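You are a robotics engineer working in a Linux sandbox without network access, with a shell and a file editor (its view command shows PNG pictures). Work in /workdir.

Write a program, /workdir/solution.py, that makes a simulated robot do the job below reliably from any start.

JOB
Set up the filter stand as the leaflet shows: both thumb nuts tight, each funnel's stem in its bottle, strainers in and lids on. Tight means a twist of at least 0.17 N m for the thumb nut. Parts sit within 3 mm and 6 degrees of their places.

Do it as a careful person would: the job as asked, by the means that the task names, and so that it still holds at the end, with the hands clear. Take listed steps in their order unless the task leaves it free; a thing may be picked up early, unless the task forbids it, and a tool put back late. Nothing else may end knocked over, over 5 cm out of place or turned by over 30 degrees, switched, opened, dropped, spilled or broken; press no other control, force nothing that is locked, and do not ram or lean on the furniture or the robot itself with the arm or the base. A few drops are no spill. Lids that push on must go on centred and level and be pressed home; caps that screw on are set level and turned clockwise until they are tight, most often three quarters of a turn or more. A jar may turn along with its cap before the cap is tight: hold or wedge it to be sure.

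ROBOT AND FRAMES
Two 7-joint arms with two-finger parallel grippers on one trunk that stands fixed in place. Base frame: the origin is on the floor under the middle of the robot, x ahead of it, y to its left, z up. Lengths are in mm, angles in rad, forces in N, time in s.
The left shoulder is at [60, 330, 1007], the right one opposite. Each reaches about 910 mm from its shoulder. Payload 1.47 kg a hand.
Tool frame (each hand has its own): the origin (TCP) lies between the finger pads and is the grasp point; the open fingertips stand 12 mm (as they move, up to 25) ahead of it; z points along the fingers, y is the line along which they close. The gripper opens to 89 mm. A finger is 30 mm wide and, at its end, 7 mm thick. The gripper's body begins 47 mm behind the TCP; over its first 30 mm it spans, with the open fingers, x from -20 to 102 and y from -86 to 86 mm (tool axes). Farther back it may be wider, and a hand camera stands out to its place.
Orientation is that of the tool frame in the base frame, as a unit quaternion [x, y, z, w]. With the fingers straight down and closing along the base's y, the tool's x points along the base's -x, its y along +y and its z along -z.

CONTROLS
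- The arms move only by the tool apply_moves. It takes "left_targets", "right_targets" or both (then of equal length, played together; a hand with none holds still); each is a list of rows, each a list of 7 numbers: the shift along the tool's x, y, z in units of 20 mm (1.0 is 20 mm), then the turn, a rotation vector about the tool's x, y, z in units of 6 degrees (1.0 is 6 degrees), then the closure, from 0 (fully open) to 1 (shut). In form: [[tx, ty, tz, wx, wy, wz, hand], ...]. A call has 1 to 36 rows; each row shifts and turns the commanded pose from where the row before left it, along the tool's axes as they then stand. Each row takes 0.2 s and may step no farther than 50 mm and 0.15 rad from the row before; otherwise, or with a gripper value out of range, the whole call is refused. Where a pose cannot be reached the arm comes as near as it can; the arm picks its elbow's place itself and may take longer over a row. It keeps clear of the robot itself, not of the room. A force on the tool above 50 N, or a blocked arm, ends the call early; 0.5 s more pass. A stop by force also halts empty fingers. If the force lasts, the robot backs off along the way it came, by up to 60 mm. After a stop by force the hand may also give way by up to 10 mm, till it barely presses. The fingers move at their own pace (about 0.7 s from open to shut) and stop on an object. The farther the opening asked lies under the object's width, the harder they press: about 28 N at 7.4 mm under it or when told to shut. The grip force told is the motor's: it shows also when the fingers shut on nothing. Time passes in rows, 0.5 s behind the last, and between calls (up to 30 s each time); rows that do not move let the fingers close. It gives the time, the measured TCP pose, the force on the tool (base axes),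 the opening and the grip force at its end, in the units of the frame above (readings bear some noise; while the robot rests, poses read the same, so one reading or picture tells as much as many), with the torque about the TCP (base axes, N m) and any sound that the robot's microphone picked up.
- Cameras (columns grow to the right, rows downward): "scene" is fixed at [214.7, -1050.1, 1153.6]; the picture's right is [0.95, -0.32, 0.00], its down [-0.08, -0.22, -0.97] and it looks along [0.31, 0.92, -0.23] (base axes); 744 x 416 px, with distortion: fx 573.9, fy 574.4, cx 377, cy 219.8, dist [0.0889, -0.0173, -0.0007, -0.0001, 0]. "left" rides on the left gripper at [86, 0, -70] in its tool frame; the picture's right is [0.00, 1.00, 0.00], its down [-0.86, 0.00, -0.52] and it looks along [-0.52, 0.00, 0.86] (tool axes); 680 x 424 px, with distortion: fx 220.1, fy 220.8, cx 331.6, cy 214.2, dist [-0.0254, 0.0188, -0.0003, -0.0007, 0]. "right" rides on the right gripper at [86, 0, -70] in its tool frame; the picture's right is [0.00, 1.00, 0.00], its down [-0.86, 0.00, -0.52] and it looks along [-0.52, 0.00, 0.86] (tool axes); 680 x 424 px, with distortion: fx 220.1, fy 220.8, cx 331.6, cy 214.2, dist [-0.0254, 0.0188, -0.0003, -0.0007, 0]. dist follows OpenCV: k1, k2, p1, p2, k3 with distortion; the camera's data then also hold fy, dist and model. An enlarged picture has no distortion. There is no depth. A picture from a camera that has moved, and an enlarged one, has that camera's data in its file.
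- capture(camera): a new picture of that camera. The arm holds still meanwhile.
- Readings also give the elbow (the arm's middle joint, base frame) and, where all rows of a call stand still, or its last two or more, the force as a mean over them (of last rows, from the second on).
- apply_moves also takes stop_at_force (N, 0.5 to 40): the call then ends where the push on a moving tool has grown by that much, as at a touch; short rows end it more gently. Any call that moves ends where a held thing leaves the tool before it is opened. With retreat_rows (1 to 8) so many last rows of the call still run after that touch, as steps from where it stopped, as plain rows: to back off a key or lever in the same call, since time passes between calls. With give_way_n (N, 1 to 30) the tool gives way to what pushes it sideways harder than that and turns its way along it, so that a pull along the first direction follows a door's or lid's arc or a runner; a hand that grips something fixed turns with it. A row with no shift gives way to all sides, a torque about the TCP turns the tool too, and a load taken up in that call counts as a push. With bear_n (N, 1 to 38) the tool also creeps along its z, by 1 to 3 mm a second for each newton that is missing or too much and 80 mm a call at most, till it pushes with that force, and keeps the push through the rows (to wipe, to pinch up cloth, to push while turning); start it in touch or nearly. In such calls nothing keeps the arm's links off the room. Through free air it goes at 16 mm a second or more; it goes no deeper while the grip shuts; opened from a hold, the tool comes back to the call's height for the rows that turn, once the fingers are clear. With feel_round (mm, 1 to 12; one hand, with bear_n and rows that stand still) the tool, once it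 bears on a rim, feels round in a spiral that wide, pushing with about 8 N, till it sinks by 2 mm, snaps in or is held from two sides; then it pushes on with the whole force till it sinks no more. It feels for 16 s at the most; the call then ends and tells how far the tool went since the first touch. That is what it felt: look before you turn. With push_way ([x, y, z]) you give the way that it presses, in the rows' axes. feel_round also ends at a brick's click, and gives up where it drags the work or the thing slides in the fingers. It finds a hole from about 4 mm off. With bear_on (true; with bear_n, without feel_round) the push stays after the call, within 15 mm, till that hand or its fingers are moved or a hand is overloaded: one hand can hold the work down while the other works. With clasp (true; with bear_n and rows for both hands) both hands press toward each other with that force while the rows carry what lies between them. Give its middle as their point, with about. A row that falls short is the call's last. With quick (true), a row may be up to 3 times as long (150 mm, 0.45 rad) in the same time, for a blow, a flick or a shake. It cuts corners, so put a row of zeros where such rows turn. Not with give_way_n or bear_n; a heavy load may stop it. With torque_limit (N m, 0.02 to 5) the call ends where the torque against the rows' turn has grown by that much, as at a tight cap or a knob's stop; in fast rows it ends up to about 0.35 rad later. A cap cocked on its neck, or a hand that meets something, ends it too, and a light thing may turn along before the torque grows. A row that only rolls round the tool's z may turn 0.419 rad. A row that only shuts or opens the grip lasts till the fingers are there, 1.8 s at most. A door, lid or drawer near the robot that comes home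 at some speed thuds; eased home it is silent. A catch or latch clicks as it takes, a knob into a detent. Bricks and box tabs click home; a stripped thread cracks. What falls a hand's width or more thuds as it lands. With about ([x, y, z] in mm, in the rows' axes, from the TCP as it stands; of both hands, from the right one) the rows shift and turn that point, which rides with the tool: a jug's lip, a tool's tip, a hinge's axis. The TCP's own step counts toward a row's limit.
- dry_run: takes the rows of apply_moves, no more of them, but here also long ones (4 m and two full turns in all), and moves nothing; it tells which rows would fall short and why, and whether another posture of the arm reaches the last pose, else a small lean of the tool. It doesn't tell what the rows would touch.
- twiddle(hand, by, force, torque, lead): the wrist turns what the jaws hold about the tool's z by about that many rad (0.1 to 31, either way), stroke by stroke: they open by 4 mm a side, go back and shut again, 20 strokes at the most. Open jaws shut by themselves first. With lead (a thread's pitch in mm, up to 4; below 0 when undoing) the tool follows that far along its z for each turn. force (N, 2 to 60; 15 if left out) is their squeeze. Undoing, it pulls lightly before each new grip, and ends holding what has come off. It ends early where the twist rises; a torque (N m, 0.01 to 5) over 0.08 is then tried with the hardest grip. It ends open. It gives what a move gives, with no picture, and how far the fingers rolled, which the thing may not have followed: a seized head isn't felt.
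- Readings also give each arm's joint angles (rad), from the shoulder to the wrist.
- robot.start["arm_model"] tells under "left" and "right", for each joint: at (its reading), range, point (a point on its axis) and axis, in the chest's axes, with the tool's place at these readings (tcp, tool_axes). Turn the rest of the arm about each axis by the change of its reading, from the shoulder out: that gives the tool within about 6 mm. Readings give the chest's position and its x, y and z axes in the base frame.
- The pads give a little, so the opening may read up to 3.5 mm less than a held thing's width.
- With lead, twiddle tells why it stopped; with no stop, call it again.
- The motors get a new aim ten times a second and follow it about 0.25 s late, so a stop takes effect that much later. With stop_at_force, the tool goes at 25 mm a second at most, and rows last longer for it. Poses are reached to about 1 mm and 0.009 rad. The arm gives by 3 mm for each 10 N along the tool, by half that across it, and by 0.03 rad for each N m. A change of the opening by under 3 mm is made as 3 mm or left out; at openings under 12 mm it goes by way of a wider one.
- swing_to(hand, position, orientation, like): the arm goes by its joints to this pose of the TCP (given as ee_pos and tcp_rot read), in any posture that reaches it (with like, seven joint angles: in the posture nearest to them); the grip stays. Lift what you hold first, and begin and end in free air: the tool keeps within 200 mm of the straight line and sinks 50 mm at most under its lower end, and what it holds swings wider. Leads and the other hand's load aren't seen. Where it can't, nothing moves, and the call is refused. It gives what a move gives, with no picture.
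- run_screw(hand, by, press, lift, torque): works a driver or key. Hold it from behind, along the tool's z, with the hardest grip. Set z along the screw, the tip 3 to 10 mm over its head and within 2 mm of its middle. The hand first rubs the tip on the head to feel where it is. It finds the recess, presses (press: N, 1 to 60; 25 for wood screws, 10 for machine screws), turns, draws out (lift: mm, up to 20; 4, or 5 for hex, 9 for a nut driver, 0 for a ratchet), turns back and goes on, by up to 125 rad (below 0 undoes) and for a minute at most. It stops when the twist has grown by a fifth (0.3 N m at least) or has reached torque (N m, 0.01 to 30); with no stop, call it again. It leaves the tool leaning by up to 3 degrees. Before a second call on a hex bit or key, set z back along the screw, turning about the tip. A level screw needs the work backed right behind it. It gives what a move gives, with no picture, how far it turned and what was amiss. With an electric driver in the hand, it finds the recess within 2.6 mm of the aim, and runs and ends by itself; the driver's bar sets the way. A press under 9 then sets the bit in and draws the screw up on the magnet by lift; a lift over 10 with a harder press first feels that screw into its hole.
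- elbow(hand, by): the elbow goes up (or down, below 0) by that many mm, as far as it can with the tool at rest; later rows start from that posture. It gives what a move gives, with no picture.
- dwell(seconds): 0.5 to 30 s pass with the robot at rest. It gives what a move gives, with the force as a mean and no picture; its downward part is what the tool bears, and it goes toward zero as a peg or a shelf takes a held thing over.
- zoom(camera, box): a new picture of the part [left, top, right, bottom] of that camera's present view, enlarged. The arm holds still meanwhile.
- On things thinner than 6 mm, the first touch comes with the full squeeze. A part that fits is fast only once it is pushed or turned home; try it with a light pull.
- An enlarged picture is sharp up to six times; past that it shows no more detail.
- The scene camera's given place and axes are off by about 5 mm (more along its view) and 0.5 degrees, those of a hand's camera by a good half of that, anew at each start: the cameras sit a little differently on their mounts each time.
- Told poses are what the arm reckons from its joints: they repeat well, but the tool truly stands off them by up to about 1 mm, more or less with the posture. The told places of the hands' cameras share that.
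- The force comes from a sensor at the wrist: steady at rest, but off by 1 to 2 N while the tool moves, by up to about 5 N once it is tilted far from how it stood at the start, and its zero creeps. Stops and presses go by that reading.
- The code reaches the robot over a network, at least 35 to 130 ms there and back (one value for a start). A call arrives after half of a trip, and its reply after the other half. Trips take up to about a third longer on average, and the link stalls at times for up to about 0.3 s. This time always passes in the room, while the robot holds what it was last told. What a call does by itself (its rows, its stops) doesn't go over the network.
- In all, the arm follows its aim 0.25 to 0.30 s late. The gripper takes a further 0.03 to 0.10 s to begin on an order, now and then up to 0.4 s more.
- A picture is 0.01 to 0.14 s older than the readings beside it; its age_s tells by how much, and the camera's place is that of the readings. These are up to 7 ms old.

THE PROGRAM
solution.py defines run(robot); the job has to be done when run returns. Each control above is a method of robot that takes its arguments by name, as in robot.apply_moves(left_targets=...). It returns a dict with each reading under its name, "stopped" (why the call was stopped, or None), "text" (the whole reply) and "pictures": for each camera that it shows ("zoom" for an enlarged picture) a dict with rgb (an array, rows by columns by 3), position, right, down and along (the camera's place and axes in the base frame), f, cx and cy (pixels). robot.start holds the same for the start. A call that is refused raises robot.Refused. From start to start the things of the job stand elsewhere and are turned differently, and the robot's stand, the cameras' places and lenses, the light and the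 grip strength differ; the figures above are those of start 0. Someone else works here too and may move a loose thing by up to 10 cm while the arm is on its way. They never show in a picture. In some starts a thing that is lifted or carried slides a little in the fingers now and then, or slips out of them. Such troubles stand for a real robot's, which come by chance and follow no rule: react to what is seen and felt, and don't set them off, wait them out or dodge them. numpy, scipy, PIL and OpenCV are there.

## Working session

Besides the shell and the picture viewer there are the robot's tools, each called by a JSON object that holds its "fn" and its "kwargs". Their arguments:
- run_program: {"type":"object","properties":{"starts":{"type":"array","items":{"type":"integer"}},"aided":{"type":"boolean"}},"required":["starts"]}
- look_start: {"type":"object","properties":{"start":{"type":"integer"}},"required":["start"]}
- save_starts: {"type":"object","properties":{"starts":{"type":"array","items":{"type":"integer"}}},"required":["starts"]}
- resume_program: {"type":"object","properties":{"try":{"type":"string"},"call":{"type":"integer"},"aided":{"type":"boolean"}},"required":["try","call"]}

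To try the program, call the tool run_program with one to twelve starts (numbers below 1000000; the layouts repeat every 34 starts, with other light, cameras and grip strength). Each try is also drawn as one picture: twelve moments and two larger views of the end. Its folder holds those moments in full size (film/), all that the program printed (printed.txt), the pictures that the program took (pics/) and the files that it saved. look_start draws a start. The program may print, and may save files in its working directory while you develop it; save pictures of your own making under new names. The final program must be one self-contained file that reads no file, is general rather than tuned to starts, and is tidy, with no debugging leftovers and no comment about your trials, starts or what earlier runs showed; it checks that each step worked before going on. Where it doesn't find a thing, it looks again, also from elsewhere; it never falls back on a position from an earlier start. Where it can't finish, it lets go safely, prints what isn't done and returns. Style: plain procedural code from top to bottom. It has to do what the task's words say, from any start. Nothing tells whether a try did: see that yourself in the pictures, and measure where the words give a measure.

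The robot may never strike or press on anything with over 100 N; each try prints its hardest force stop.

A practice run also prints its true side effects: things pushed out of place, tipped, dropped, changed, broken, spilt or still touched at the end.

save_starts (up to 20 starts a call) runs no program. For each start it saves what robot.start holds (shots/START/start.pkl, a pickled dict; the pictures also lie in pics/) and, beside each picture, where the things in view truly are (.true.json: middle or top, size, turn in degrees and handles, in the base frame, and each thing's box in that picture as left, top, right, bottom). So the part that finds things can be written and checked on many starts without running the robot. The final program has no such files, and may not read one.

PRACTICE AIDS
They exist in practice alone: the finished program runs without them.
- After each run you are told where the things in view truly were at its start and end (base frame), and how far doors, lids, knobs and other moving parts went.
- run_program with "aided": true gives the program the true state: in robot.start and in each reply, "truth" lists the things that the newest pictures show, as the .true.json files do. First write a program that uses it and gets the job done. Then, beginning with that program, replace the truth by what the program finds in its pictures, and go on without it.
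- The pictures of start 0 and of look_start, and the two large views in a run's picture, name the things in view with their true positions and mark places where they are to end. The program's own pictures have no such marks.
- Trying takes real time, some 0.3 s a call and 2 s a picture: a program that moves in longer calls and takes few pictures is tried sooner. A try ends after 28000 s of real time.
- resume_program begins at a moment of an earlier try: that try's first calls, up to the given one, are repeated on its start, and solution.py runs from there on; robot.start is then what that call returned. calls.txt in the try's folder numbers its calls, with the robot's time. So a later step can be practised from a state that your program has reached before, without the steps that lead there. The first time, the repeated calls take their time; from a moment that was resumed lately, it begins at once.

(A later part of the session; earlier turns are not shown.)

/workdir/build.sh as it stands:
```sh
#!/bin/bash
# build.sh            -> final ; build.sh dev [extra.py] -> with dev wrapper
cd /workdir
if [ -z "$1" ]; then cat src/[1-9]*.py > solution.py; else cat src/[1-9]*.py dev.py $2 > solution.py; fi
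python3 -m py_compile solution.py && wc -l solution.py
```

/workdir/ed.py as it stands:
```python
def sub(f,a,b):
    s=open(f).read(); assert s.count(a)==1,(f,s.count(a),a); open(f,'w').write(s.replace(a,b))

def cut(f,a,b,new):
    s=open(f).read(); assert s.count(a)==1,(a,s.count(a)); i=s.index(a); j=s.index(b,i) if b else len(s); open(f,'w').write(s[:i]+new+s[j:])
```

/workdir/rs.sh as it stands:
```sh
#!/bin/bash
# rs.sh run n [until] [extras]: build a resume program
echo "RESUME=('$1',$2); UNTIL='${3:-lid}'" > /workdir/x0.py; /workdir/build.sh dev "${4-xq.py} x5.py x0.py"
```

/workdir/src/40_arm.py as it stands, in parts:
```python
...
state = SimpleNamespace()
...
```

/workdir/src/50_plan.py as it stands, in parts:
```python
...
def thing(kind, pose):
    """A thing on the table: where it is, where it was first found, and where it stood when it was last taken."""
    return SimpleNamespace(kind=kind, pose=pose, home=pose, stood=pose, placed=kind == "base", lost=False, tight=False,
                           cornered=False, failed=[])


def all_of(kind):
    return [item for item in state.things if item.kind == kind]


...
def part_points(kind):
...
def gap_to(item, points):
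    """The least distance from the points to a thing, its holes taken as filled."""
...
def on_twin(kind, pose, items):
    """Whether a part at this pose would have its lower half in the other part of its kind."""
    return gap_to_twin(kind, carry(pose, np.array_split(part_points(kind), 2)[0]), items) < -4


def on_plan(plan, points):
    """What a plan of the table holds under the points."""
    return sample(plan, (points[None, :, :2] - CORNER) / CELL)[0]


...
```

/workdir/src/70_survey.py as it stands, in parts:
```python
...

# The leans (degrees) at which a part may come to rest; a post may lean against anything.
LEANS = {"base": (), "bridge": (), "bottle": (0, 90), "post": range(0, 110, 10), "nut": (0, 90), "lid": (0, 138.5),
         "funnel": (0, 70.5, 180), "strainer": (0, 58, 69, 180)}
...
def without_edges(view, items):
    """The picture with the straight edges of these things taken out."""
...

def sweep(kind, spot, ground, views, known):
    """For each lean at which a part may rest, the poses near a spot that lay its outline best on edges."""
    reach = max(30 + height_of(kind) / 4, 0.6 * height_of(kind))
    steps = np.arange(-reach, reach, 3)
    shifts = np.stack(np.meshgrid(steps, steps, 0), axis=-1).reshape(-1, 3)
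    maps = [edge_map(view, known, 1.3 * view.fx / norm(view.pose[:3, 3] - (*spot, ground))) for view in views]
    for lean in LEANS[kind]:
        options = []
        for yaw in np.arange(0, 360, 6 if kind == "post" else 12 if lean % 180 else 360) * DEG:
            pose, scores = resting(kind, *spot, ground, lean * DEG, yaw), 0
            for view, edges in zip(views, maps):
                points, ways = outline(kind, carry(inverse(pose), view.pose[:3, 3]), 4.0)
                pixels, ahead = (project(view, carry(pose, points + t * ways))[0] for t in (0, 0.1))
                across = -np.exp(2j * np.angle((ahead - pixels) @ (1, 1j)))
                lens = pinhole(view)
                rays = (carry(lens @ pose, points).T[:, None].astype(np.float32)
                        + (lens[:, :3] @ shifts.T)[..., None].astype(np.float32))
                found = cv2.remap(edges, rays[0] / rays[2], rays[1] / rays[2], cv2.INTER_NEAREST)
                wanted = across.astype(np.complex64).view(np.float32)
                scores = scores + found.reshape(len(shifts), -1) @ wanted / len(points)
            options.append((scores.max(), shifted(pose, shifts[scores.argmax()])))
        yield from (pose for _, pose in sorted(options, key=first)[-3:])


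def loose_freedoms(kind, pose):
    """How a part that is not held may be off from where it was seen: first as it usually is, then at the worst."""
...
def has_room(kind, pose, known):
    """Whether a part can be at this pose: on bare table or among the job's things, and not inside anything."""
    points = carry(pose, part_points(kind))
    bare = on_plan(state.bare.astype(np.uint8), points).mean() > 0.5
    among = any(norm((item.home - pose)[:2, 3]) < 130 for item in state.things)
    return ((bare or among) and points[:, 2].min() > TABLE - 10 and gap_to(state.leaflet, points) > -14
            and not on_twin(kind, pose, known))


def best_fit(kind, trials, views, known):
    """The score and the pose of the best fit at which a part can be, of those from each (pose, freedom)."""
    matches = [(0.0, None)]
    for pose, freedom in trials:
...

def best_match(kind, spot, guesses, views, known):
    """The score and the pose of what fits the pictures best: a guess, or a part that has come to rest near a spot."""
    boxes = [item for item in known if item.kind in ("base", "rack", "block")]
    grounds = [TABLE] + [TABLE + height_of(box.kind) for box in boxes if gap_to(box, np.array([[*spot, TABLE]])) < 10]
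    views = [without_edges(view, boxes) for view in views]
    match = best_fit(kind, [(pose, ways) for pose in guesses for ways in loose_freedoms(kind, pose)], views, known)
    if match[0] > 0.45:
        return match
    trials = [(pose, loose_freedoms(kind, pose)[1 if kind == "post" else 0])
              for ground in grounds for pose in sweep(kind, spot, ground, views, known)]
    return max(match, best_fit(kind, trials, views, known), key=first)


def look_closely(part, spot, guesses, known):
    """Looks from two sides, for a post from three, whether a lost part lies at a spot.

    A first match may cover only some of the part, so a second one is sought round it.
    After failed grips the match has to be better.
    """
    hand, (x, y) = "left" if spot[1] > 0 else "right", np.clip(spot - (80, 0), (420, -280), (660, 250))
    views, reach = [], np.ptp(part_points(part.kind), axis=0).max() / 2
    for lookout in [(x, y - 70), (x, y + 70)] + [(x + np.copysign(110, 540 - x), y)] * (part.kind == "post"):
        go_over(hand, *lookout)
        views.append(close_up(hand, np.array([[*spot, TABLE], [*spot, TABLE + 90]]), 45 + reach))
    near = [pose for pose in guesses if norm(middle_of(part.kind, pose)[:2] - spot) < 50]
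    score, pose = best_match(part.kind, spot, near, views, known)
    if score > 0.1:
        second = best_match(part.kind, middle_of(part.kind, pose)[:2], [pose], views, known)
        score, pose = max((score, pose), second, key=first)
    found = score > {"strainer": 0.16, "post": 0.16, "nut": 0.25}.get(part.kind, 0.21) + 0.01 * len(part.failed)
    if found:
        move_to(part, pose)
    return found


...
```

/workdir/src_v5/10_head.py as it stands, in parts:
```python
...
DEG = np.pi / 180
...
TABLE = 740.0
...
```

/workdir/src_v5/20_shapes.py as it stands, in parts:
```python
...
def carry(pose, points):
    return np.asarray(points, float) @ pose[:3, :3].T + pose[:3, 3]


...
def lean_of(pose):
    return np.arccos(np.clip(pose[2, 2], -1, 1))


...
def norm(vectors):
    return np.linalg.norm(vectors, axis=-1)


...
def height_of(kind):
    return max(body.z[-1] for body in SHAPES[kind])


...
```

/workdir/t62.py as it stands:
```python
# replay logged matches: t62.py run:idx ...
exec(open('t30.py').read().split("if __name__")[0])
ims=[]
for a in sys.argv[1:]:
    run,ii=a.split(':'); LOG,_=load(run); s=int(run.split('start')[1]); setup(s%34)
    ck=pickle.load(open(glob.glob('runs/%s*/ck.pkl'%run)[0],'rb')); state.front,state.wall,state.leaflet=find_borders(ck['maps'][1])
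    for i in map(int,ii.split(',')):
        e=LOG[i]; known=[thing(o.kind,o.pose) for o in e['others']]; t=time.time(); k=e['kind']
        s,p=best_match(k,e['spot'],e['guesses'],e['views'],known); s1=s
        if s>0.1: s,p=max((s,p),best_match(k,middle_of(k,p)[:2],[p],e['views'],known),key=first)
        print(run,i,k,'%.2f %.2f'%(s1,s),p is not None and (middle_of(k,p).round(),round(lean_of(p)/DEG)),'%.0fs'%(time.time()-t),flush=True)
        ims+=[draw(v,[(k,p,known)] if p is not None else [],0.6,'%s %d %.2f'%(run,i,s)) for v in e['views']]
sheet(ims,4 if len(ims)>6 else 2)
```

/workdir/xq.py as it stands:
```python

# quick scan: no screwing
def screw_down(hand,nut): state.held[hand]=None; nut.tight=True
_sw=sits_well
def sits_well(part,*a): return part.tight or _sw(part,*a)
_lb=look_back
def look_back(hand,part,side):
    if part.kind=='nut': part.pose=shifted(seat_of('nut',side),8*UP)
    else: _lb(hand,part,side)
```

View /workdir/v/a.png

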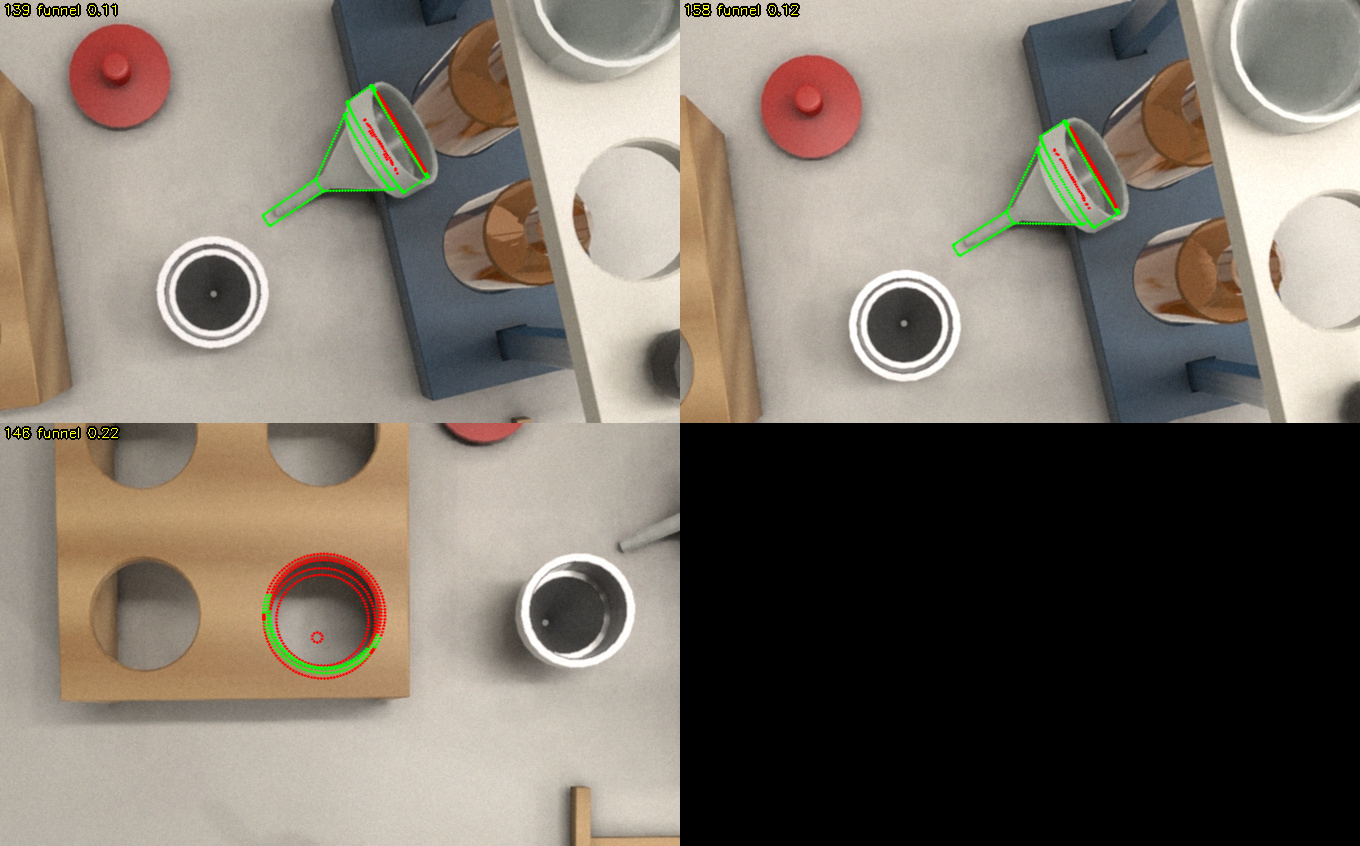

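```bash
cd /workdir && python3 - <<'E'
from ed import sub
sub('src/70_survey.py','''# The leans (degrees) at which a part may come to rest; a post may lean against anything.
''','''# The leans (degrees) at which a part may come to rest on its own; a post may lean against anything.
''')
sub('src/70_survey.py','''def sweep(kind, spot, ground, views, known):
    """For each lean at which a part may rest, the poses near a spot that lay its outline best on edges."""''','''def sweep(kind, spot, ground, leans, views, known):
    """For each lean, the poses near a spot that lay a part's outline best on edges."""''')
sub('src/70_survey.py','''    for lean in LEANS[kind]:
        options = []''','''    for lean in leans:
        options = []''')
sub('src/70_survey.py','''    """Whether a part can be at this pose: on bare table or among the job's things, and not inside anything."""
    points = carry(pose, part_points(kind))
    bare = on_plan(state.bare.astype(np.uint8), points).mean() > 0.5
    among = any(norm((item.home - pose)[:2, 3]) < 130 for item in state.things)
    return ((bare or among) and points[:, 2].min() > TABLE - 10 and gap_to(state.leaflet, points) > -14
            and not on_twin(kind, pose, known))
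''','''    """Whether a part can be at this pose: on bare table or among the job's things, and not inside anything.

    A rim that is level with the rack's top is one of the rack's own holes.
    """
    points, top = carry(pose, part_points(kind)), carry(pose, [(0, 0, height_of(kind))])
    bare = on_plan(state.bare.astype(np.uint8), points).mean() > 0.5
    among = any(norm((item.home - pose)[:2, 3]) < 130 for item in state.things)
    hole = any(-12 < gap_to(rack, top) < 6 and top[0, 2] > TABLE + 60 for rack in all_of("rack"))
    return ((bare or among) and not hole and points[:, 2].min() > TABLE - 10
            and gap_to(state.leaflet, points) > -14 and not on_twin(kind, pose, known))
''')
sub('src/70_survey.py','''    """The score and the pose of what fits the pictures best: a guess, or a part that has come to rest near a spot."""
    boxes = [item for item in known if item.kind in ("base", "rack", "block")]
    grounds = [TABLE] + [TABLE + height_of(box.kind) for box in boxes if gap_to(box, np.array([[*spot, TABLE]])) < 10]
''','''    """The score and the pose of what fits the pictures best: a guess, or a part that has come to rest near a spot.

    Beside a box it may lie propped at any lean.
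    """
    boxes = [item for item in known if item.kind in ("base", "rack", "block")]
    gaps = [gap_to(box, np.array([[*spot, TABLE]])) for box in boxes]
    propped = range(20, 180, 16) if LEANS[kind] and kind != "post" and min(gaps) < 45 else ()
    rests = [(TABLE, (*LEANS[kind], *propped))]
    rests += [(TABLE + height_of(box.kind), LEANS[kind]) for box, gap in zip(boxes, gaps) if gap < 10]
''')
sub('src/70_survey.py','''for ground in grounds for pose in sweep(kind, spot, ground, views, known)]''','''for ground, leans in rests for pose in sweep(kind, spot, ground, leans, views, known)]''')
E
sed -n 1,40p t30.py; grep -n "match" runs/059_start190/trace.txt | head -20
```

```text
# offline planning (grips + routes) on layouts; optional toppled samples
exec(open('/workdir/lib.py').read())
from tr import truth
import sys
exec(open('dev.py').read().split('NAMES=')[1].split('_run=')[0].join(['NAMES=','']))
def setup(s):
    begin(SimpleNamespace(start=pickle.load(open('shots/%d/start.pkl'%s,'rb'))))
    T=truth(s); T=T if isinstance(T,list) else list(T.values()); state.things=true_things(T); state.surveyed=True
    state.reading=dict(state.reading)
    front=min(t.pose[0,3] for t in state.things)-55
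    X=CORNER[0]+CELL*np.arange(CELLS[0])[None]; Y=CORNER[1]+CELL*np.arange(CELLS[1])[:,None]
    state.bare=(X>front)&(Y>-350); state.bridge_rest=np.zeros(state.bare.shape,np.uint8)
    b=all_of('bridge')[0].pose; state.bare&=np.hypot(X-b[0,3],Y-b[1,3])>75
    state.bare=LEAF[s%34][0]; state.front,state.wall,state.leaflet=find_borders(state.bare)
LEAF=pickle.load(open('leaf.pkl','rb'))
def put(hand,tool,w,joints=None):
    state.aim[hand]=tool; state.reading[hand+'_joint angles']=posture(hand,tool) if joints is None else joints; state.reading[hand+'_gripper_width']=w; state.closure[hand]=closure_for(w)
STAT=[]
def go(hand,goal):
    t=time.time()
    try: up,over,down,stops=route(hand,goal)
    except Trouble: return '!'
    q=postures_along(hand,stops[-1],down)[-1] if stops else postures_along(hand,joints_of(hand),up+over+down)[-1]
    put(hand,goal,width_of(hand),q); STAT.append((time.time()-t,over[-1][2,3]))
    return str(len(stops)) if stops else '-'
PARK={'left':tool_pose((480,300,1400),0,70*DEG),'right':tool_pose((420,-470,1100),0)}
def simulate(part,ch,pick,place,rest):
    hand=ch[0]; part.grip=ch[1]; kind=part.kind; r=''
    if state.busy!=hand:
        r+='p'+go(state.busy,PARK[state.busy]); state.busy=hand
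    state.reading[hand+'_gripper_width']=part.grip.width+16; state.closure[hand]=closure_for(part.grip.width+16)
    r+=go(hand,within_reach(hand,lifted(pick,rise_over(part,pick)+25),633))
    put(hand,shifted(pick,draw_out(part)*UP),part.grip.width,follow(hand,joints_of(hand),shifted(pick,draw_out(part)*UP),6)); part.in_hand=inverse(pick)@part.pose; state.held[hand]=part
    r+=go(hand,within_reach(hand,hover_over(hand,kind,place) if rest is None else lifted(place,30),633)); state.held[hand]=None
    return r
def steps():
    far=1 if all_of('base')[0].pose[0,0]>0 else -1
    for kind in ("bottle", "post", "bridge", "nut", "funnel", "strainer", "lid"):
        for o in (1,-1)[:COUNTS[kind]]:
            side=o*far; seat=seat_of(kind,side); c=[i for i in all_of(kind) if not i.placed]
451:  match169 @314 funnel [757. 424.] s 0.09 (array([746., 375., 757.]), 71) 2s
465:  match175 @328 funnel [656. 329.] s 0.22 (array([655., 328., 780.]), 2) 3s
466:  match176 @328 funnel [655. 328.] s 0.23 (array([655., 328., 780.]), 2) 2s
472:  match177 @332 funnel [655. 328.] s 0.27 (array([654., 322., 778.]), 9) 3s
473:  match178 @332 funnel [654. 322.] s 0.28 (array([654., 322., 778.]), 9) 2s
484:  match179 @342 funnel [641. 371.] s 0.21 (array([651., 325., 777.]), 8) 3s
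485:  match180 @342 funnel [651. 325.] s 0.21 (array([649., 322., 775.]), 13) 4s
499:  match186 @356 funnel [658. 329.] s 0.21 (array([655., 328., 781.]), 2) 3s
500:  match187 @356 funnel [655. 328.] s 0.22 (array([652., 323., 776.]), 11) 2s
503:  match188 @360 funnel [735. 354.] s 0.24 (array([734., 312., 757.]), 70) 1s
504:  match189 @360 funnel [734. 312.] s 0.29 (array([734., 312., 758.]), 70) 2s
510:  match190 @364 funnel [734. 312.] s 0.31 (array([734., 312., 758.]), 70) 2s
511:  match191 @364 funnel [734. 312.] s 0.31 (array([734., 312., 758.]), 70) 2s
526:  match192 @378 funnel [734. 363.] s 0.26 (array([729., 340., 757.]), 71) 1s
527:  match193 @378 funnel [729. 340.] s 0.27 (array([729., 340., 757.]), 72) 1s
555:  match198 @402 funnel [520. 520.] s 0.34 (array([518., 520., 755.]), 71) 2s
556:  match199 @402 funnel [518. 520.] s 0.33 (array([518., 520., 755.]), 71) 1s
```

```bash
cd /workdir && python3 - <<'E'
from ed import sub
sub('src/70_survey.py','''    hole = any(-12 < gap_to(rack, top) < 6 and top[0, 2] > TABLE + 60 for rack in all_of("rack"))
''','''    hole = lean_of(pose) < 25 * DEG and any(gap_to(rack, top) < 6 for rack in all_of("rack"))
''')
sub('src/70_survey.py','''kind != "post" and min(gaps) < 45 else ()''','''kind != "post" and min(gaps, default=np.inf) < 45 else ()''')
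sub('t62.py','''known=[thing(o.kind,o.pose) for o in e['others']];''','''known=[thing(o.kind,o.pose) for o in e['others']]; state.things=state.things+[o for o in known if o.kind=='rack']; state.bare=ck['maps'][1];''')
E
python3 t62.py 059_start194:139,158,146,155,183 059_start190:175,177,179
```

```text
059_start194 139 funnel 0.21 0.25 (array([673., 115., 768.]), 51) 21s
059_start194 158 funnel 0.20 0.24 (array([672., 115., 769.]), 51) 20s
059_start194 146 funnel 0.14 0.15 (array([617., 306., 852.]), 175) 17s
059_start194 155 funnel 0.12 0.12 (array([504.,  29., 757.]), 70) 3s
059_start194 183 funnel 0.16 0.16 (array([486.,  59., 774.]), 100) 12s
059_start190 175 funnel 0.14 0.15 (array([656., 328., 791.]), 0) 18s
059_start190 177 funnel 0.13 0.29 (array([734., 313., 759.]), 68) 17s
059_start190 179 funnel 0.11 0.17 (array([730., 315., 774.]), 100) 16s
```

View /workdir/v/a.png

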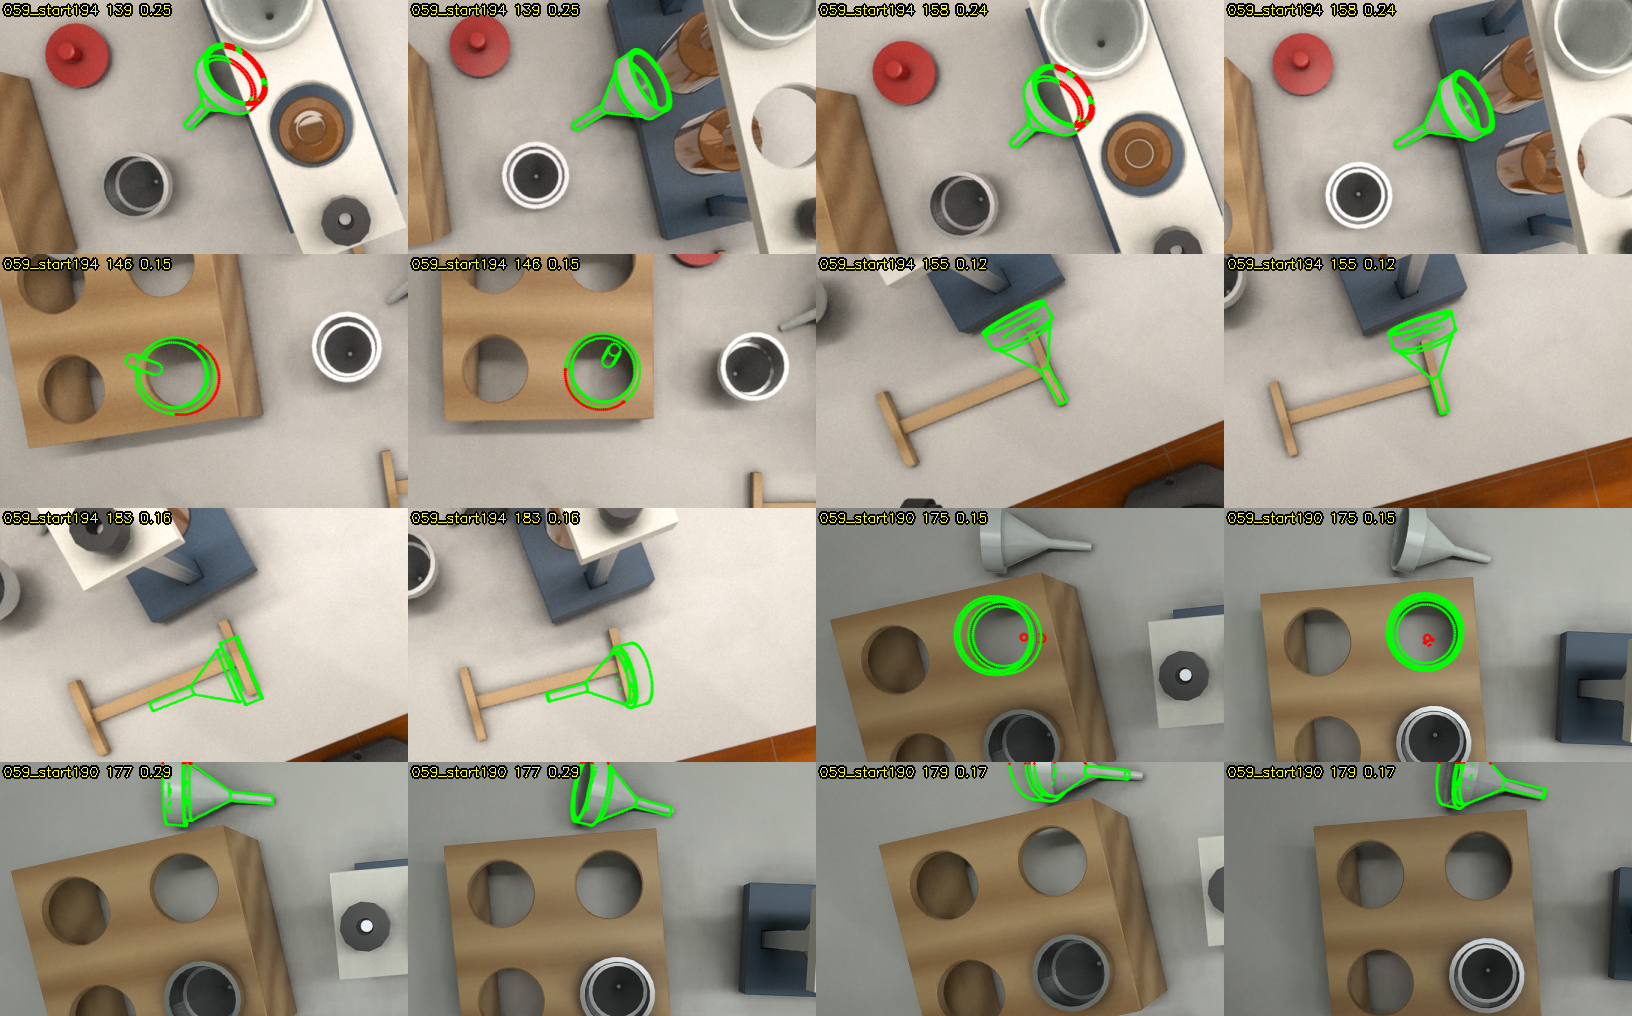

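```bash
cd /workdir && python3 - <<'E'
s=open('src/70_survey.py').read()
a=s.index('def best_match'); b=s.index('def look_closely')
s=s[:a]+'''def best_match(kind, spot, guesses, views, known):
    """The score and the pose of what fits the pictures best: a guess, or a part that has come to rest near a spot.

    It may lie on the table, on a box or, where nothing else fits well, propped against a box at any lean.
    """
    boxes = [item for item in known if item.kind in ("base", "rack", "block")]
    gaps = [gap_to(box, np.array([[*spot, TABLE]])) for box in boxes]
    rests = [(TABLE, LEANS[kind], 0.45)]
    rests += [(TABLE + height_of(box.kind), LEANS[kind], 0.45) for box, gap in zip(boxes, gaps) if gap < 10]
    if LEANS[kind] and kind != "post" and min(gaps, default=np.inf) < 45:
        rests.append((TABLE, range(20, 180, 16), 0.28))
    views = [without_edges(view, boxes) for view in views]
    match = best_fit(kind, [(pose, ways) for pose in guesses for ways in loose_freedoms(kind, pose)], views, known)
    for ground, leans, enough in rests:
        if match[0] < enough:
            trials = [(pose, loose_freedoms(kind, pose)[1 if kind == "post" else 0])
                      for pose in sweep(kind, spot, ground, leans, views, known)]
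            match = max(match, best_fit(kind, trials, views, known), key=first)
    return match


'''+s[b:]
s=s.replace('''"nut": 0.25}.get(part.kind, 0.21)''','''"nut": 0.25}.get(part.kind, 0.2)''')
open('src/70_survey.py','w').write(s)
E
cat x5.py; ./rs.sh 059_start194 274 funnel
```

```text
def run(robot):
    try:
        _print(restore(robot,*RESUME))
        for o in state.things:
            o.failed=[]
            if o.placed and o.kind=='bridge': o.pose=upright(*o.pose[:2,3],892.5,yaw_of(o.pose))
        far = 1 if all_of("base")[0].pose[0, 0] > 0 else -1
        for kind in ("bottle", "post", "bridge", "nut", "funnel", "strainer", "lid"):
            for order in (1, -1)[:COUNTS[kind]]:
                if any(o.placed and o.side==order*far for o in all_of(kind)): continue
                try: mount(kind,order*far)
                except Trouble as t: print('FAILED',t); return
            if kind==UNTIL: break
        park(state.busy); print('done')
    finally: dump()
2071 solution.py
```

{"fn": "resume_program", "kwargs": {"try": "059_start194", "call": 274}}

```text
start 194: the program ran to its end; ended at 534 s after 69 calls; force stops 0; side effects: none; picture: runs/060_start194/film.png
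truly, at the start (base frame, mm): filter stand base middle [665.0, 46.0, 752.0], turned 6.0 degrees; funnel bridge middle [475.0, 123.0, 755.0], turned -73.0 degrees; square post middle [775.0, -138.0, 831.0], turned -100.0 degrees; catch bottle middle [524.0, -105.0, 786.0], turned -92.0 degrees; plastic funnel middle [547.0, 538.0, 781.0], turned 159.0 degrees; cone strainer middle [809.0, 380.0, 765.0], turned 74.0 degrees; strainer lid middle [465.0, 313.0, 754.0], turned 121.0 degrees; square post middle [765.0, -197.0, 831.0], turned -100.0 degrees; catch bottle middle [554.0, -237.0, 786.0], turned -38.0 degrees; plastic funnel middle [709.0, 501.0, 781.0], turned -125.0 degrees; cone strainer middle [623.0, 188.0, 765.0], turned -175.0 degrees; strainer lid middle [744.0, 222.0, 754.0], turned -167.0 degrees; thumb nut middle [729.0, -130.0, 772.0], turned -100.0 degrees; thumb nut middle [719.0, -189.0, 772.0], turned -100.0 degrees; tube connector middle [507.0, -341.0, 746.0], turned 180.0 degrees; bridge rest middle [500.0, 100.0, 745.0], turned -90.0 degrees
truly, at the end (base frame, mm): filter stand base middle [665.0, 46.0, 752.0], turned 6.0 degrees; funnel bridge middle [665.0, 46.0, 899.0], turned 6.0 degrees; square post middle [753.0, 56.0, 831.0], turned -84.0 degrees; catch bottle middle [701.0, 50.0, 804.0], turned -37.0 degrees; plastic funnel middle [630.0, 42.0, 878.0], turned -40.0 degrees; cone strainer middle [809.0, 380.0, 765.0], turned 74.0 degrees; strainer lid middle [465.0, 313.0, 754.0], turned 121.0 degrees; square post middle [578.0, 36.0, 831.0], turned -83.0 degrees; catch bottle middle [630.0, 42.0, 804.0], turned -41.0 degrees; plastic funnel middle [700.0, 49.0, 878.0], turned 135.0 degrees; cone strainer middle [623.0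, 188.0, 765.0], turned -175.0 degrees; strainer lid middle [744.0, 222.0, 754.0], turned -167.0 degrees; thumb nut middle [753.0, 56.0, 919.0], turned -67.0 degrees; thumb nut middle [578.0, 36.0, 919.0], turned -40.0 degrees; tube connector middle [470.0, -363.0, 746.0], turned 180.0 degrees; tube connector middle [507.0, -341.0, 746.0], turned 180.0 degrees
('search', 'funnel')
@283 found funnel [672. 115. 768.] lean 51
@307 found funnel [658. -66. 757.] lean 70
@343 done
```

```bash
cd /workdir && ./build.sh dev xq.py
```

```text
2054 solution.py
```

{"fn": "run_program", "kwargs": {"starts": [195,196,197,198,199,200]}}

```text
start 195: the program ran to its end; ended at 510 s after 362 calls; force stops 0; side effects: none; picture: runs/061_start195/film.png
truly, at the start (base frame, mm): filter stand base middle [647.0, -42.0, 752.0], turned -94.0 degrees; funnel bridge middle [494.0, -68.0, 756.0], turned -101.0 degrees; square post middle [722.0, -227.0, 831.0], turned -110.0 degrees; catch bottle middle [495.0, -371.0, 786.0], turned -37.0 degrees; plastic funnel middle [651.0, 224.0, 791.0], turned -87.0 degrees; cone strainer middle [783.0, 125.0, 765.0], turned -15.0 degrees; strainer lid middle [476.0, 240.0, 754.0], turned -100.0 degrees; square post middle [702.0, -283.0, 831.0], turned -110.0 degrees; catch bottle middle [782.0, -105.0, 786.0], turned 139.0 degrees; plastic funnel middle [760.0, 43.0, 781.0], turned -16.0 degrees; cone strainer middle [463.0, 123.0, 765.0], turned -142.0 degrees; strainer lid middle [468.0, 347.0, 754.0], turned -134.0 degrees; thumb nut middle [678.0, -211.0, 772.0], turned -110.0 degrees; thumb nut middle [657.0, -267.0, 772.0], turned -110.0 degrees; funnel rack middle [613.0, 182.0, 779.0], turned -87.0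 degrees; bridge rest middle [494.0, -68.0, 745.0], turned -101.0 degrees
truly, at the end (base frame, mm): filter stand base middle [647.0, -42.0, 752.0], turned -94.0 degrees; funnel bridge middle [648.0, -41.0, 899.0], turned -94.0 degrees; square post middle [654.0, 46.0, 831.0], turned -94.0 degrees; catch bottle middle [645.0, -77.0, 804.0], turned 25.0 degrees; plastic funnel middle [645.0, -77.0, 878.0], turned -154.0 degrees; cone strainer middle [650.0, -6.0, 904.0], turned -55.0 degrees; strainer lid middle [651.0, -6.0, 938.0], turned -105.0 degrees; square post middle [641.0, -129.0, 831.0], turned -4.0 degrees; catch bottle middle [650.0, -6.0, 804.0], turned 165.0 degrees; plastic funnel middle [651.0, -5.0, 878.0], turned -20.0 degrees; cone strainer middle [645.0, -77.0, 904.0], turned -111.0 degrees; strainer lid middle [646.0, -77.0, 938.0], turned -142.0 degrees; thumb nut middle [654.0, 46.0, 919.0], turned -73.0 degrees; thumb nut middle [641.0, -129.0, 919.0], turned -56.0 degrees; tube connector middle [470.0, -513.0, 746.0], turned 180.0 degrees; tube connector middle [507.0, -491.0, 746.0], turned 180.0 degrees
@128 With a bridge: the bridge is out of the fingers.
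@136 found bridge [493. -68. 756.] lean 2
@358 The filter stand is set up.

start 196: the program ran to its end; ended at 547 s after 384 calls; force stops 0; side effects: none; picture: runs/061_start196/film.png
truly, at the start (base frame, mm): filter stand base middle [581.0, 2.0, 752.0], turned -92.0 degrees; funnel bridge middle [413.0, -2.0, 756.0], turned -94.0 degrees; square post middle [665.0, -212.0, 831.0], turned -105.0 degrees; catch bottle middle [467.0, -222.0, 786.0], turned -49.0 degrees; plastic funnel middle [598.0, 426.0, 781.0], turned -10.0 degrees; cone strainer middle [532.0, 317.0, 765.0], turned -176.0 degrees; strainer lid middle [413.0, 244.0, 754.0], turned 167.0 degrees; square post middle [649.0, -270.0, 831.0], turned -105.0 degrees; catch bottle middle [741.0, -91.0, 786.0], turned 120.0 degrees; plastic funnel middle [715.0, 171.0, 791.0], turned -92.0 degrees; cone strainer middle [723.0, 41.0, 765.0], turned -96.0 degrees; strainer lid middle [738.0, 388.0, 754.0], turned -78.0 degrees; thumb nut middle [619.0, -200.0, 772.0], turned -105.0 degrees; thumb nut middle [604.0, -258.0, 772.0], turned -105.0 degrees; bridge rest middle [413.0, -2.0, 745.0], turned -94.0 degrees; funnel rack middle [676.0, 212.0, 779.0], turned -92.0 degrees
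truly, at the end (base frame, mm): filter stand base middle [581.0, 2.0, 752.0], turned -92.0 degrees; funnel bridge middle [581.0, 1.0, 899.0], turned -91.0 degrees; square post middle [584.0, 89.0, 831.0], turned -92.0 degrees; catch bottle middle [581.0, -34.0, 804.0], turned -1.0 degrees; plastic funnel middle [580.0, -35.0, 878.0], turned -140.0 degrees; cone strainer middle [580.0, -36.0, 904.0], turned 132.0 degrees; strainer lid middle [583.0, 36.0, 938.0], turned 139.0 degrees; square post middle [579.0, -86.0, 831.0], turned -1.0 degrees; catch bottle middle [583.0, 37.0, 804.0], turned 134.0 degrees; plastic funnel middle [582.0, 37.0, 878.0], turned -167.0 degrees; cone strainer middle [583.0, 36.0, 904.0], turned -83.0 degrees; strainer lid middle [581.0, -35.0, 938.0], turned -109.0 degrees; thumb nut middle [584.0, 89.0, 919.0], turned -36.0 degrees; thumb nut middle [579.0, -86.0, 919.0], turned -50.0 degrees; tube connector middle [420.0, -413.0, 746.0], turned 180.0 degrees; tube connector middle [457.0, -391.0, 746.0], turned 180.0 degrees
@46 With a bottle: the bottle is not where it was seen.
@70 found bottle [741. -28. 786.] lean 1
@379 The filter stand is set up.

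start 197: the program ran to its end; ended at 648 s after 416 calls; force stops 0; side effects: none; picture: runs/061_start197/film.png
truly, at the start (base frame, mm): filter stand base middle [621.0, -96.0, 752.0], turned 2.0 degrees; funnel bridge middle [612.0, 17.0, 746.0], turned 0.0 degrees; square post middle [725.0, -230.0, 831.0], turned -98.0 degrees; catch bottle middle [423.0, -166.0, 786.0], turned 78.0 degrees; plastic funnel middle [576.0, 410.0, 781.0], turned 111.0 degrees; cone strainer middle [669.0, 363.0, 765.0], turned 88.0 degrees; strainer lid middle [403.0, 144.0, 754.0], turned -126.0 degrees; square post middle [716.0, -290.0, 831.0], turned -98.0 degrees; catch bottle middle [576.0, -249.0, 786.0], turned 143.0 degrees; plastic funnel middle [404.0, 234.0, 781.0], turned -90.0 degrees; cone strainer middle [532.0, 168.0, 803.0], turned -87.0 degrees; strainer lid middle [399.0, 411.0, 754.0], turned 178.0 degrees; thumb nut middle [678.0, -223.0, 772.0], turned -98.0 degrees; thumb nut middle [669.0, -283.0, 772.0], turned -98.0 degrees; funnel rack middle [570.0, 210.0, 779.0], turned -87.0 degrees; bridge rest middle [450.0, 0.0, 745.0], turned -90.0 degrees
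truly, at the end (base frame, mm): filter stand base middle [621.0, -96.0, 752.0], turned 2.0 degrees; funnel bridge middle [622.0, -96.0, 899.0], turned 2.0 degrees; square post middle [709.0, -93.0, 831.0], turned -178.0 degrees; catch bottle middle [586.0, -96.0, 804.0], turned 105.0 degrees; plastic funnel middle [586.0, -97.0, 878.0], turned 22.0 degrees; cone strainer middle [586.0, -97.0, 904.0], turned 14.0 degrees; strainer lid middle [659.0, -94.0, 938.0], turned 159.0 degrees; square post middle [533.0, -98.0, 831.0], turned -88.0 degrees; catch bottle middle [657.0, -94.0, 804.0], turned 122.0 degrees; plastic funnel middle [658.0, -95.0, 878.0], turned -103.0 degrees; cone strainer middle [658.0, -95.0, 904.0], turned -116.0 degrees; strainer lid middle [586.0, -97.0, 938.0], turned 116.0 degrees; thumb nut middle [709.0, -93.0, 919.0], turned -54.0 degrees; thumb nut middle [533.0, -98.0, 919.0], turned -19.0 degrees; tube connector middle [420.0, -463.0, 746.0], turned 180.0 degrees; tube connector middle [457.0, -441.0, 746.0], turned 180.0 degrees
@206 With a funnel: the funnel is not where it was seen.
@228 found funnel [550. 331. 781.] lean 180
@252 found funnel [453. 380. 756.] lean 70
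@411 The filter stand is set up.

start 198: the program ran to its end; ended at 577 s after 410 calls; force stops 0; side effects: none; picture: runs/061_start198/film.png
truly, at the start (base frame, mm): filter stand base middle [613.0, 147.0, 752.0], turned -91.0 degrees; funnel bridge middle [484.0, 88.0, 756.0], turned -90.0 degrees; square post middle [626.0, -60.0, 831.0], turned -98.0 degrees; catch bottle middle [475.0, -163.0, 786.0], turned 34.0 degrees; plastic funnel middle [726.0, 197.0, 781.0], turned -93.0 degrees; cone strainer middle [701.0, 510.0, 765.0], turned 127.0 degrees; strainer lid middle [536.0, 402.0, 754.0], turned 177.0 degrees; square post middle [617.0, -120.0, 831.0], turned -98.0 degrees; catch bottle middle [482.0, -67.0, 786.0], turned 63.0 degrees; plastic funnel middle [786.0, 350.0, 781.0], turned 102.0 degrees; cone strainer middle [543.0, 479.0, 765.0], turned -104.0 degrees; strainer lid middle [504.0, 264.0, 754.0], turned -170.0 degrees; thumb nut middle [579.0, -54.0, 772.0], turned -98.0 degrees; thumb nut middle [571.0, -113.0, 772.0], turned -98.0 degrees; post block middle [600.0, -87.0, 756.0], turned -98.0 degrees; bridge rest middle [484.0, 88.0, 745.0], turned -90.0 degrees
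truly, at the end (base frame, mm): filter stand base middle [613.0, 147.0, 752.0], turned -91.0 degrees; funnel bridge middle [614.0, 147.0, 899.0], turned -91.0 degrees; square post middle [614.0, 235.0, 831.0], turned 0.0 degrees; catch bottle middle [614.0, 111.0, 804.0], turned -37.0 degrees; plastic funnel middle [614.0, 184.0, 878.0], turned -138.0 degrees; cone strainer middle [613.0, 111.0, 904.0], turned -160.0 degrees; strainer lid middle [613.0, 111.0, 938.0], turned 151.0 degrees; square post middle [612.0, 59.0, 831.0], turned 0.0 degrees; catch bottle middle [614.0, 183.0, 804.0], turned 119.0 degrees; plastic funnel middle [613.0, 112.0, 878.0], turned 15.0 degrees; cone strainer middle [614.0, 183.0, 904.0], turned -135.0 degrees; strainer lid middle [614.0, 184.0, 938.0], turned -122.0 degrees; thumb nut middle [614.0, 235.0, 919.0], turned -25.0 degrees; thumb nut middle [612.0, 59.0, 919.0], turned -29.0 degrees; tube connector middle [470.0, -363.0, 746.0], turned 180.0 degrees; tube connector middle [507.0, -341.0, 746.0], turned 180.0 degrees
@288 With a strainer: the strainer is out of the fingers.
@296 found strainer [703. 516. 757.] lean 58
@406 The filter stand is set up.

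start 199: the program ran to its end; ended at 579 s after 412 calls; force stops 0; side effects: none; picture: runs/061_start199/film.png
truly, at the start (base frame, mm): filter stand base middle [618.0, 83.0, 752.0], turned -153.0 degrees; funnel bridge middle [423.0, 42.0, 756.0], turned 71.0 degrees; square post middle [730.0, -77.0, 831.0], turned -90.0 degrees; catch bottle middle [587.0, -161.0, 786.0], turned 44.0 degrees; plastic funnel middle [474.0, 462.0, 781.0], turned -77.0 degrees; cone strainer middle [570.0, 340.0, 803.0], turned -90.0 degrees; strainer lid middle [795.0, 352.0, 754.0], turned 158.0 degrees; square post middle [730.0, -137.0, 831.0], turned -90.0 degrees; catch bottle middle [587.0, -251.0, 786.0], turned 141.0 degrees; plastic funnel middle [384.0, 241.0, 781.0], turned 136.0 degrees; cone strainer middle [574.0, 443.0, 765.0], turned -149.0 degrees; strainer lid middle [480.0, 295.0, 754.0], turned -59.0 degrees; thumb nut middle [683.0, -77.0, 772.0], turned -90.0 degrees; thumb nut middle [683.0, -137.0, 772.0], turned -90.0 degrees; funnel rack middle [610.0, 300.0, 779.0], turned -90.0 degrees; tube connector middle [420.0, -413.0, 746.0], turned 180.0 degrees
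truly, at the end (base frame, mm): filter stand base middle [618.0, 83.0, 752.0], turned -153.0 degrees; funnel bridge middle [618.0, 83.0, 899.0], turned -153.0 degrees; square post middle [697.0, 122.0, 831.0], turned -63.0 degrees; catch bottle middle [651.0, 98.0, 804.0], turned 95.0 degrees; plastic funnel middle [587.0, 67.0, 878.0], turned -25.0 degrees; cone strainer middle [651.0, 98.0, 904.0], turned -108.0 degrees; strainer lid middle [587.0, 66.0, 938.0], turned 128.0 degrees; square post middle [540.0, 43.0, 831.0], turned -63.0 degrees; catch bottle middle [587.0, 67.0, 804.0], turned 174.0 degrees; plastic funnel middle [651.0, 98.0, 878.0], turned 178.0 degrees; cone strainer middle [586.0, 66.0, 904.0], turned 103.0 degrees; strainer lid middle [652.0, 99.0, 938.0], turned -68.0 degrees; thumb nut middle [697.0, 122.0, 919.0], turned -32.0 degrees; thumb nut middle [540.0, 43.0, 919.0], turned -36.0 degrees; tube connector middle [420.0, -413.0, 746.0], turned 180.0 degrees; tube connector middle [457.0, -391.0, 746.0], turned 180.0 degrees
@337 With a lid: the lid is out of the fingers.
@346 found lid [794. 353. 751.] lean 1
@357 With a lid: the lid is out of the fingers.
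@365 found lid [789. 348. 752.] lean 1
@408 The filter stand is set up.

start 200: the program ran to its end; ended at 518 s after 385 calls; force stops 0; side effects: none; picture: runs/061_start200/film.png
truly, at the start (base frame, mm): filter stand base middle [630.0, 8.0, 752.0], turned -87.0 degrees; funnel bridge middle [493.0, 62.0, 755.0], turned -75.0 degrees; square post middle [751.0, -202.0, 831.0], turned -127.0 degrees; catch bottle middle [565.0, -299.0, 786.0], turned -55.0 degrees; plastic funnel middle [675.0, 420.0, 781.0], turned 170.0 degrees; cone strainer middle [631.0, 292.0, 803.0], turned -89.0 degrees; strainer lid middle [535.0, 259.0, 754.0], turned 27.0 degrees; square post middle [715.0, -250.0, 831.0], turned -127.0 degrees; catch bottle middle [590.0, -180.0, 786.0], turned 164.0 degrees; plastic funnel middle [764.0, 104.0, 781.0], turned -159.0 degrees; cone strainer middle [875.0, 232.0, 765.0], turned 68.0 degrees; strainer lid middle [445.0, 262.0, 754.0], turned 136.0 degrees; thumb nut middle [714.0, -174.0, 772.0], turned -127.0 degrees; thumb nut middle [677.0, -222.0, 772.0], turned -127.0 degrees; citrus feed bottle middle [675.0, -455.0, 795.0], turned -90.0 degrees; funnel rack middle [672.0, 253.0, 779.0], turned -89.0 degrees
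truly, at the end (base frame, mm): filter stand base middle [630.0, 8.0, 752.0], turned -87.0 degrees; funnel bridge middle [630.0, 8.0, 899.0], turned -87.0 degrees; square post middle [634.0, -80.0, 831.0], turned -87.0 degrees; catch bottle middle [628.0, 45.0, 804.0], turned 58.0 degrees; plastic funnel middle [628.0, 43.0, 878.0], turned 82.0 degrees; cone strainer middle [633.0, -28.0, 904.0], turned -111.0 degrees; strainer lid middle [633.0, -28.0, 938.0], turned -25.0 degrees; square post middle [625.0, 96.0, 831.0], turned -87.0 degrees; catch bottle middle [632.0, -27.0, 804.0], turned -173.0 degrees; plastic funnel middle [632.0, -28.0, 878.0], turned 150.0 degrees; cone strainer middle [629.0, 43.0, 904.0], turned 33.0 degrees; strainer lid middle [629.0, 44.0, 938.0], turned 168.0 degrees; thumb nut middle [634.0, -80.0, 919.0], turned -82.0 degrees; thumb nut middle [625.0, 96.0, 919.0], turned -68.0 degrees; tube connector middle [470.0, -463.0, 746.0], turned 180.0 degrees; tube connector middle [507.0, -441.0, 746.0], turned 180.0 degrees
@381 The filter stand is set up.
```

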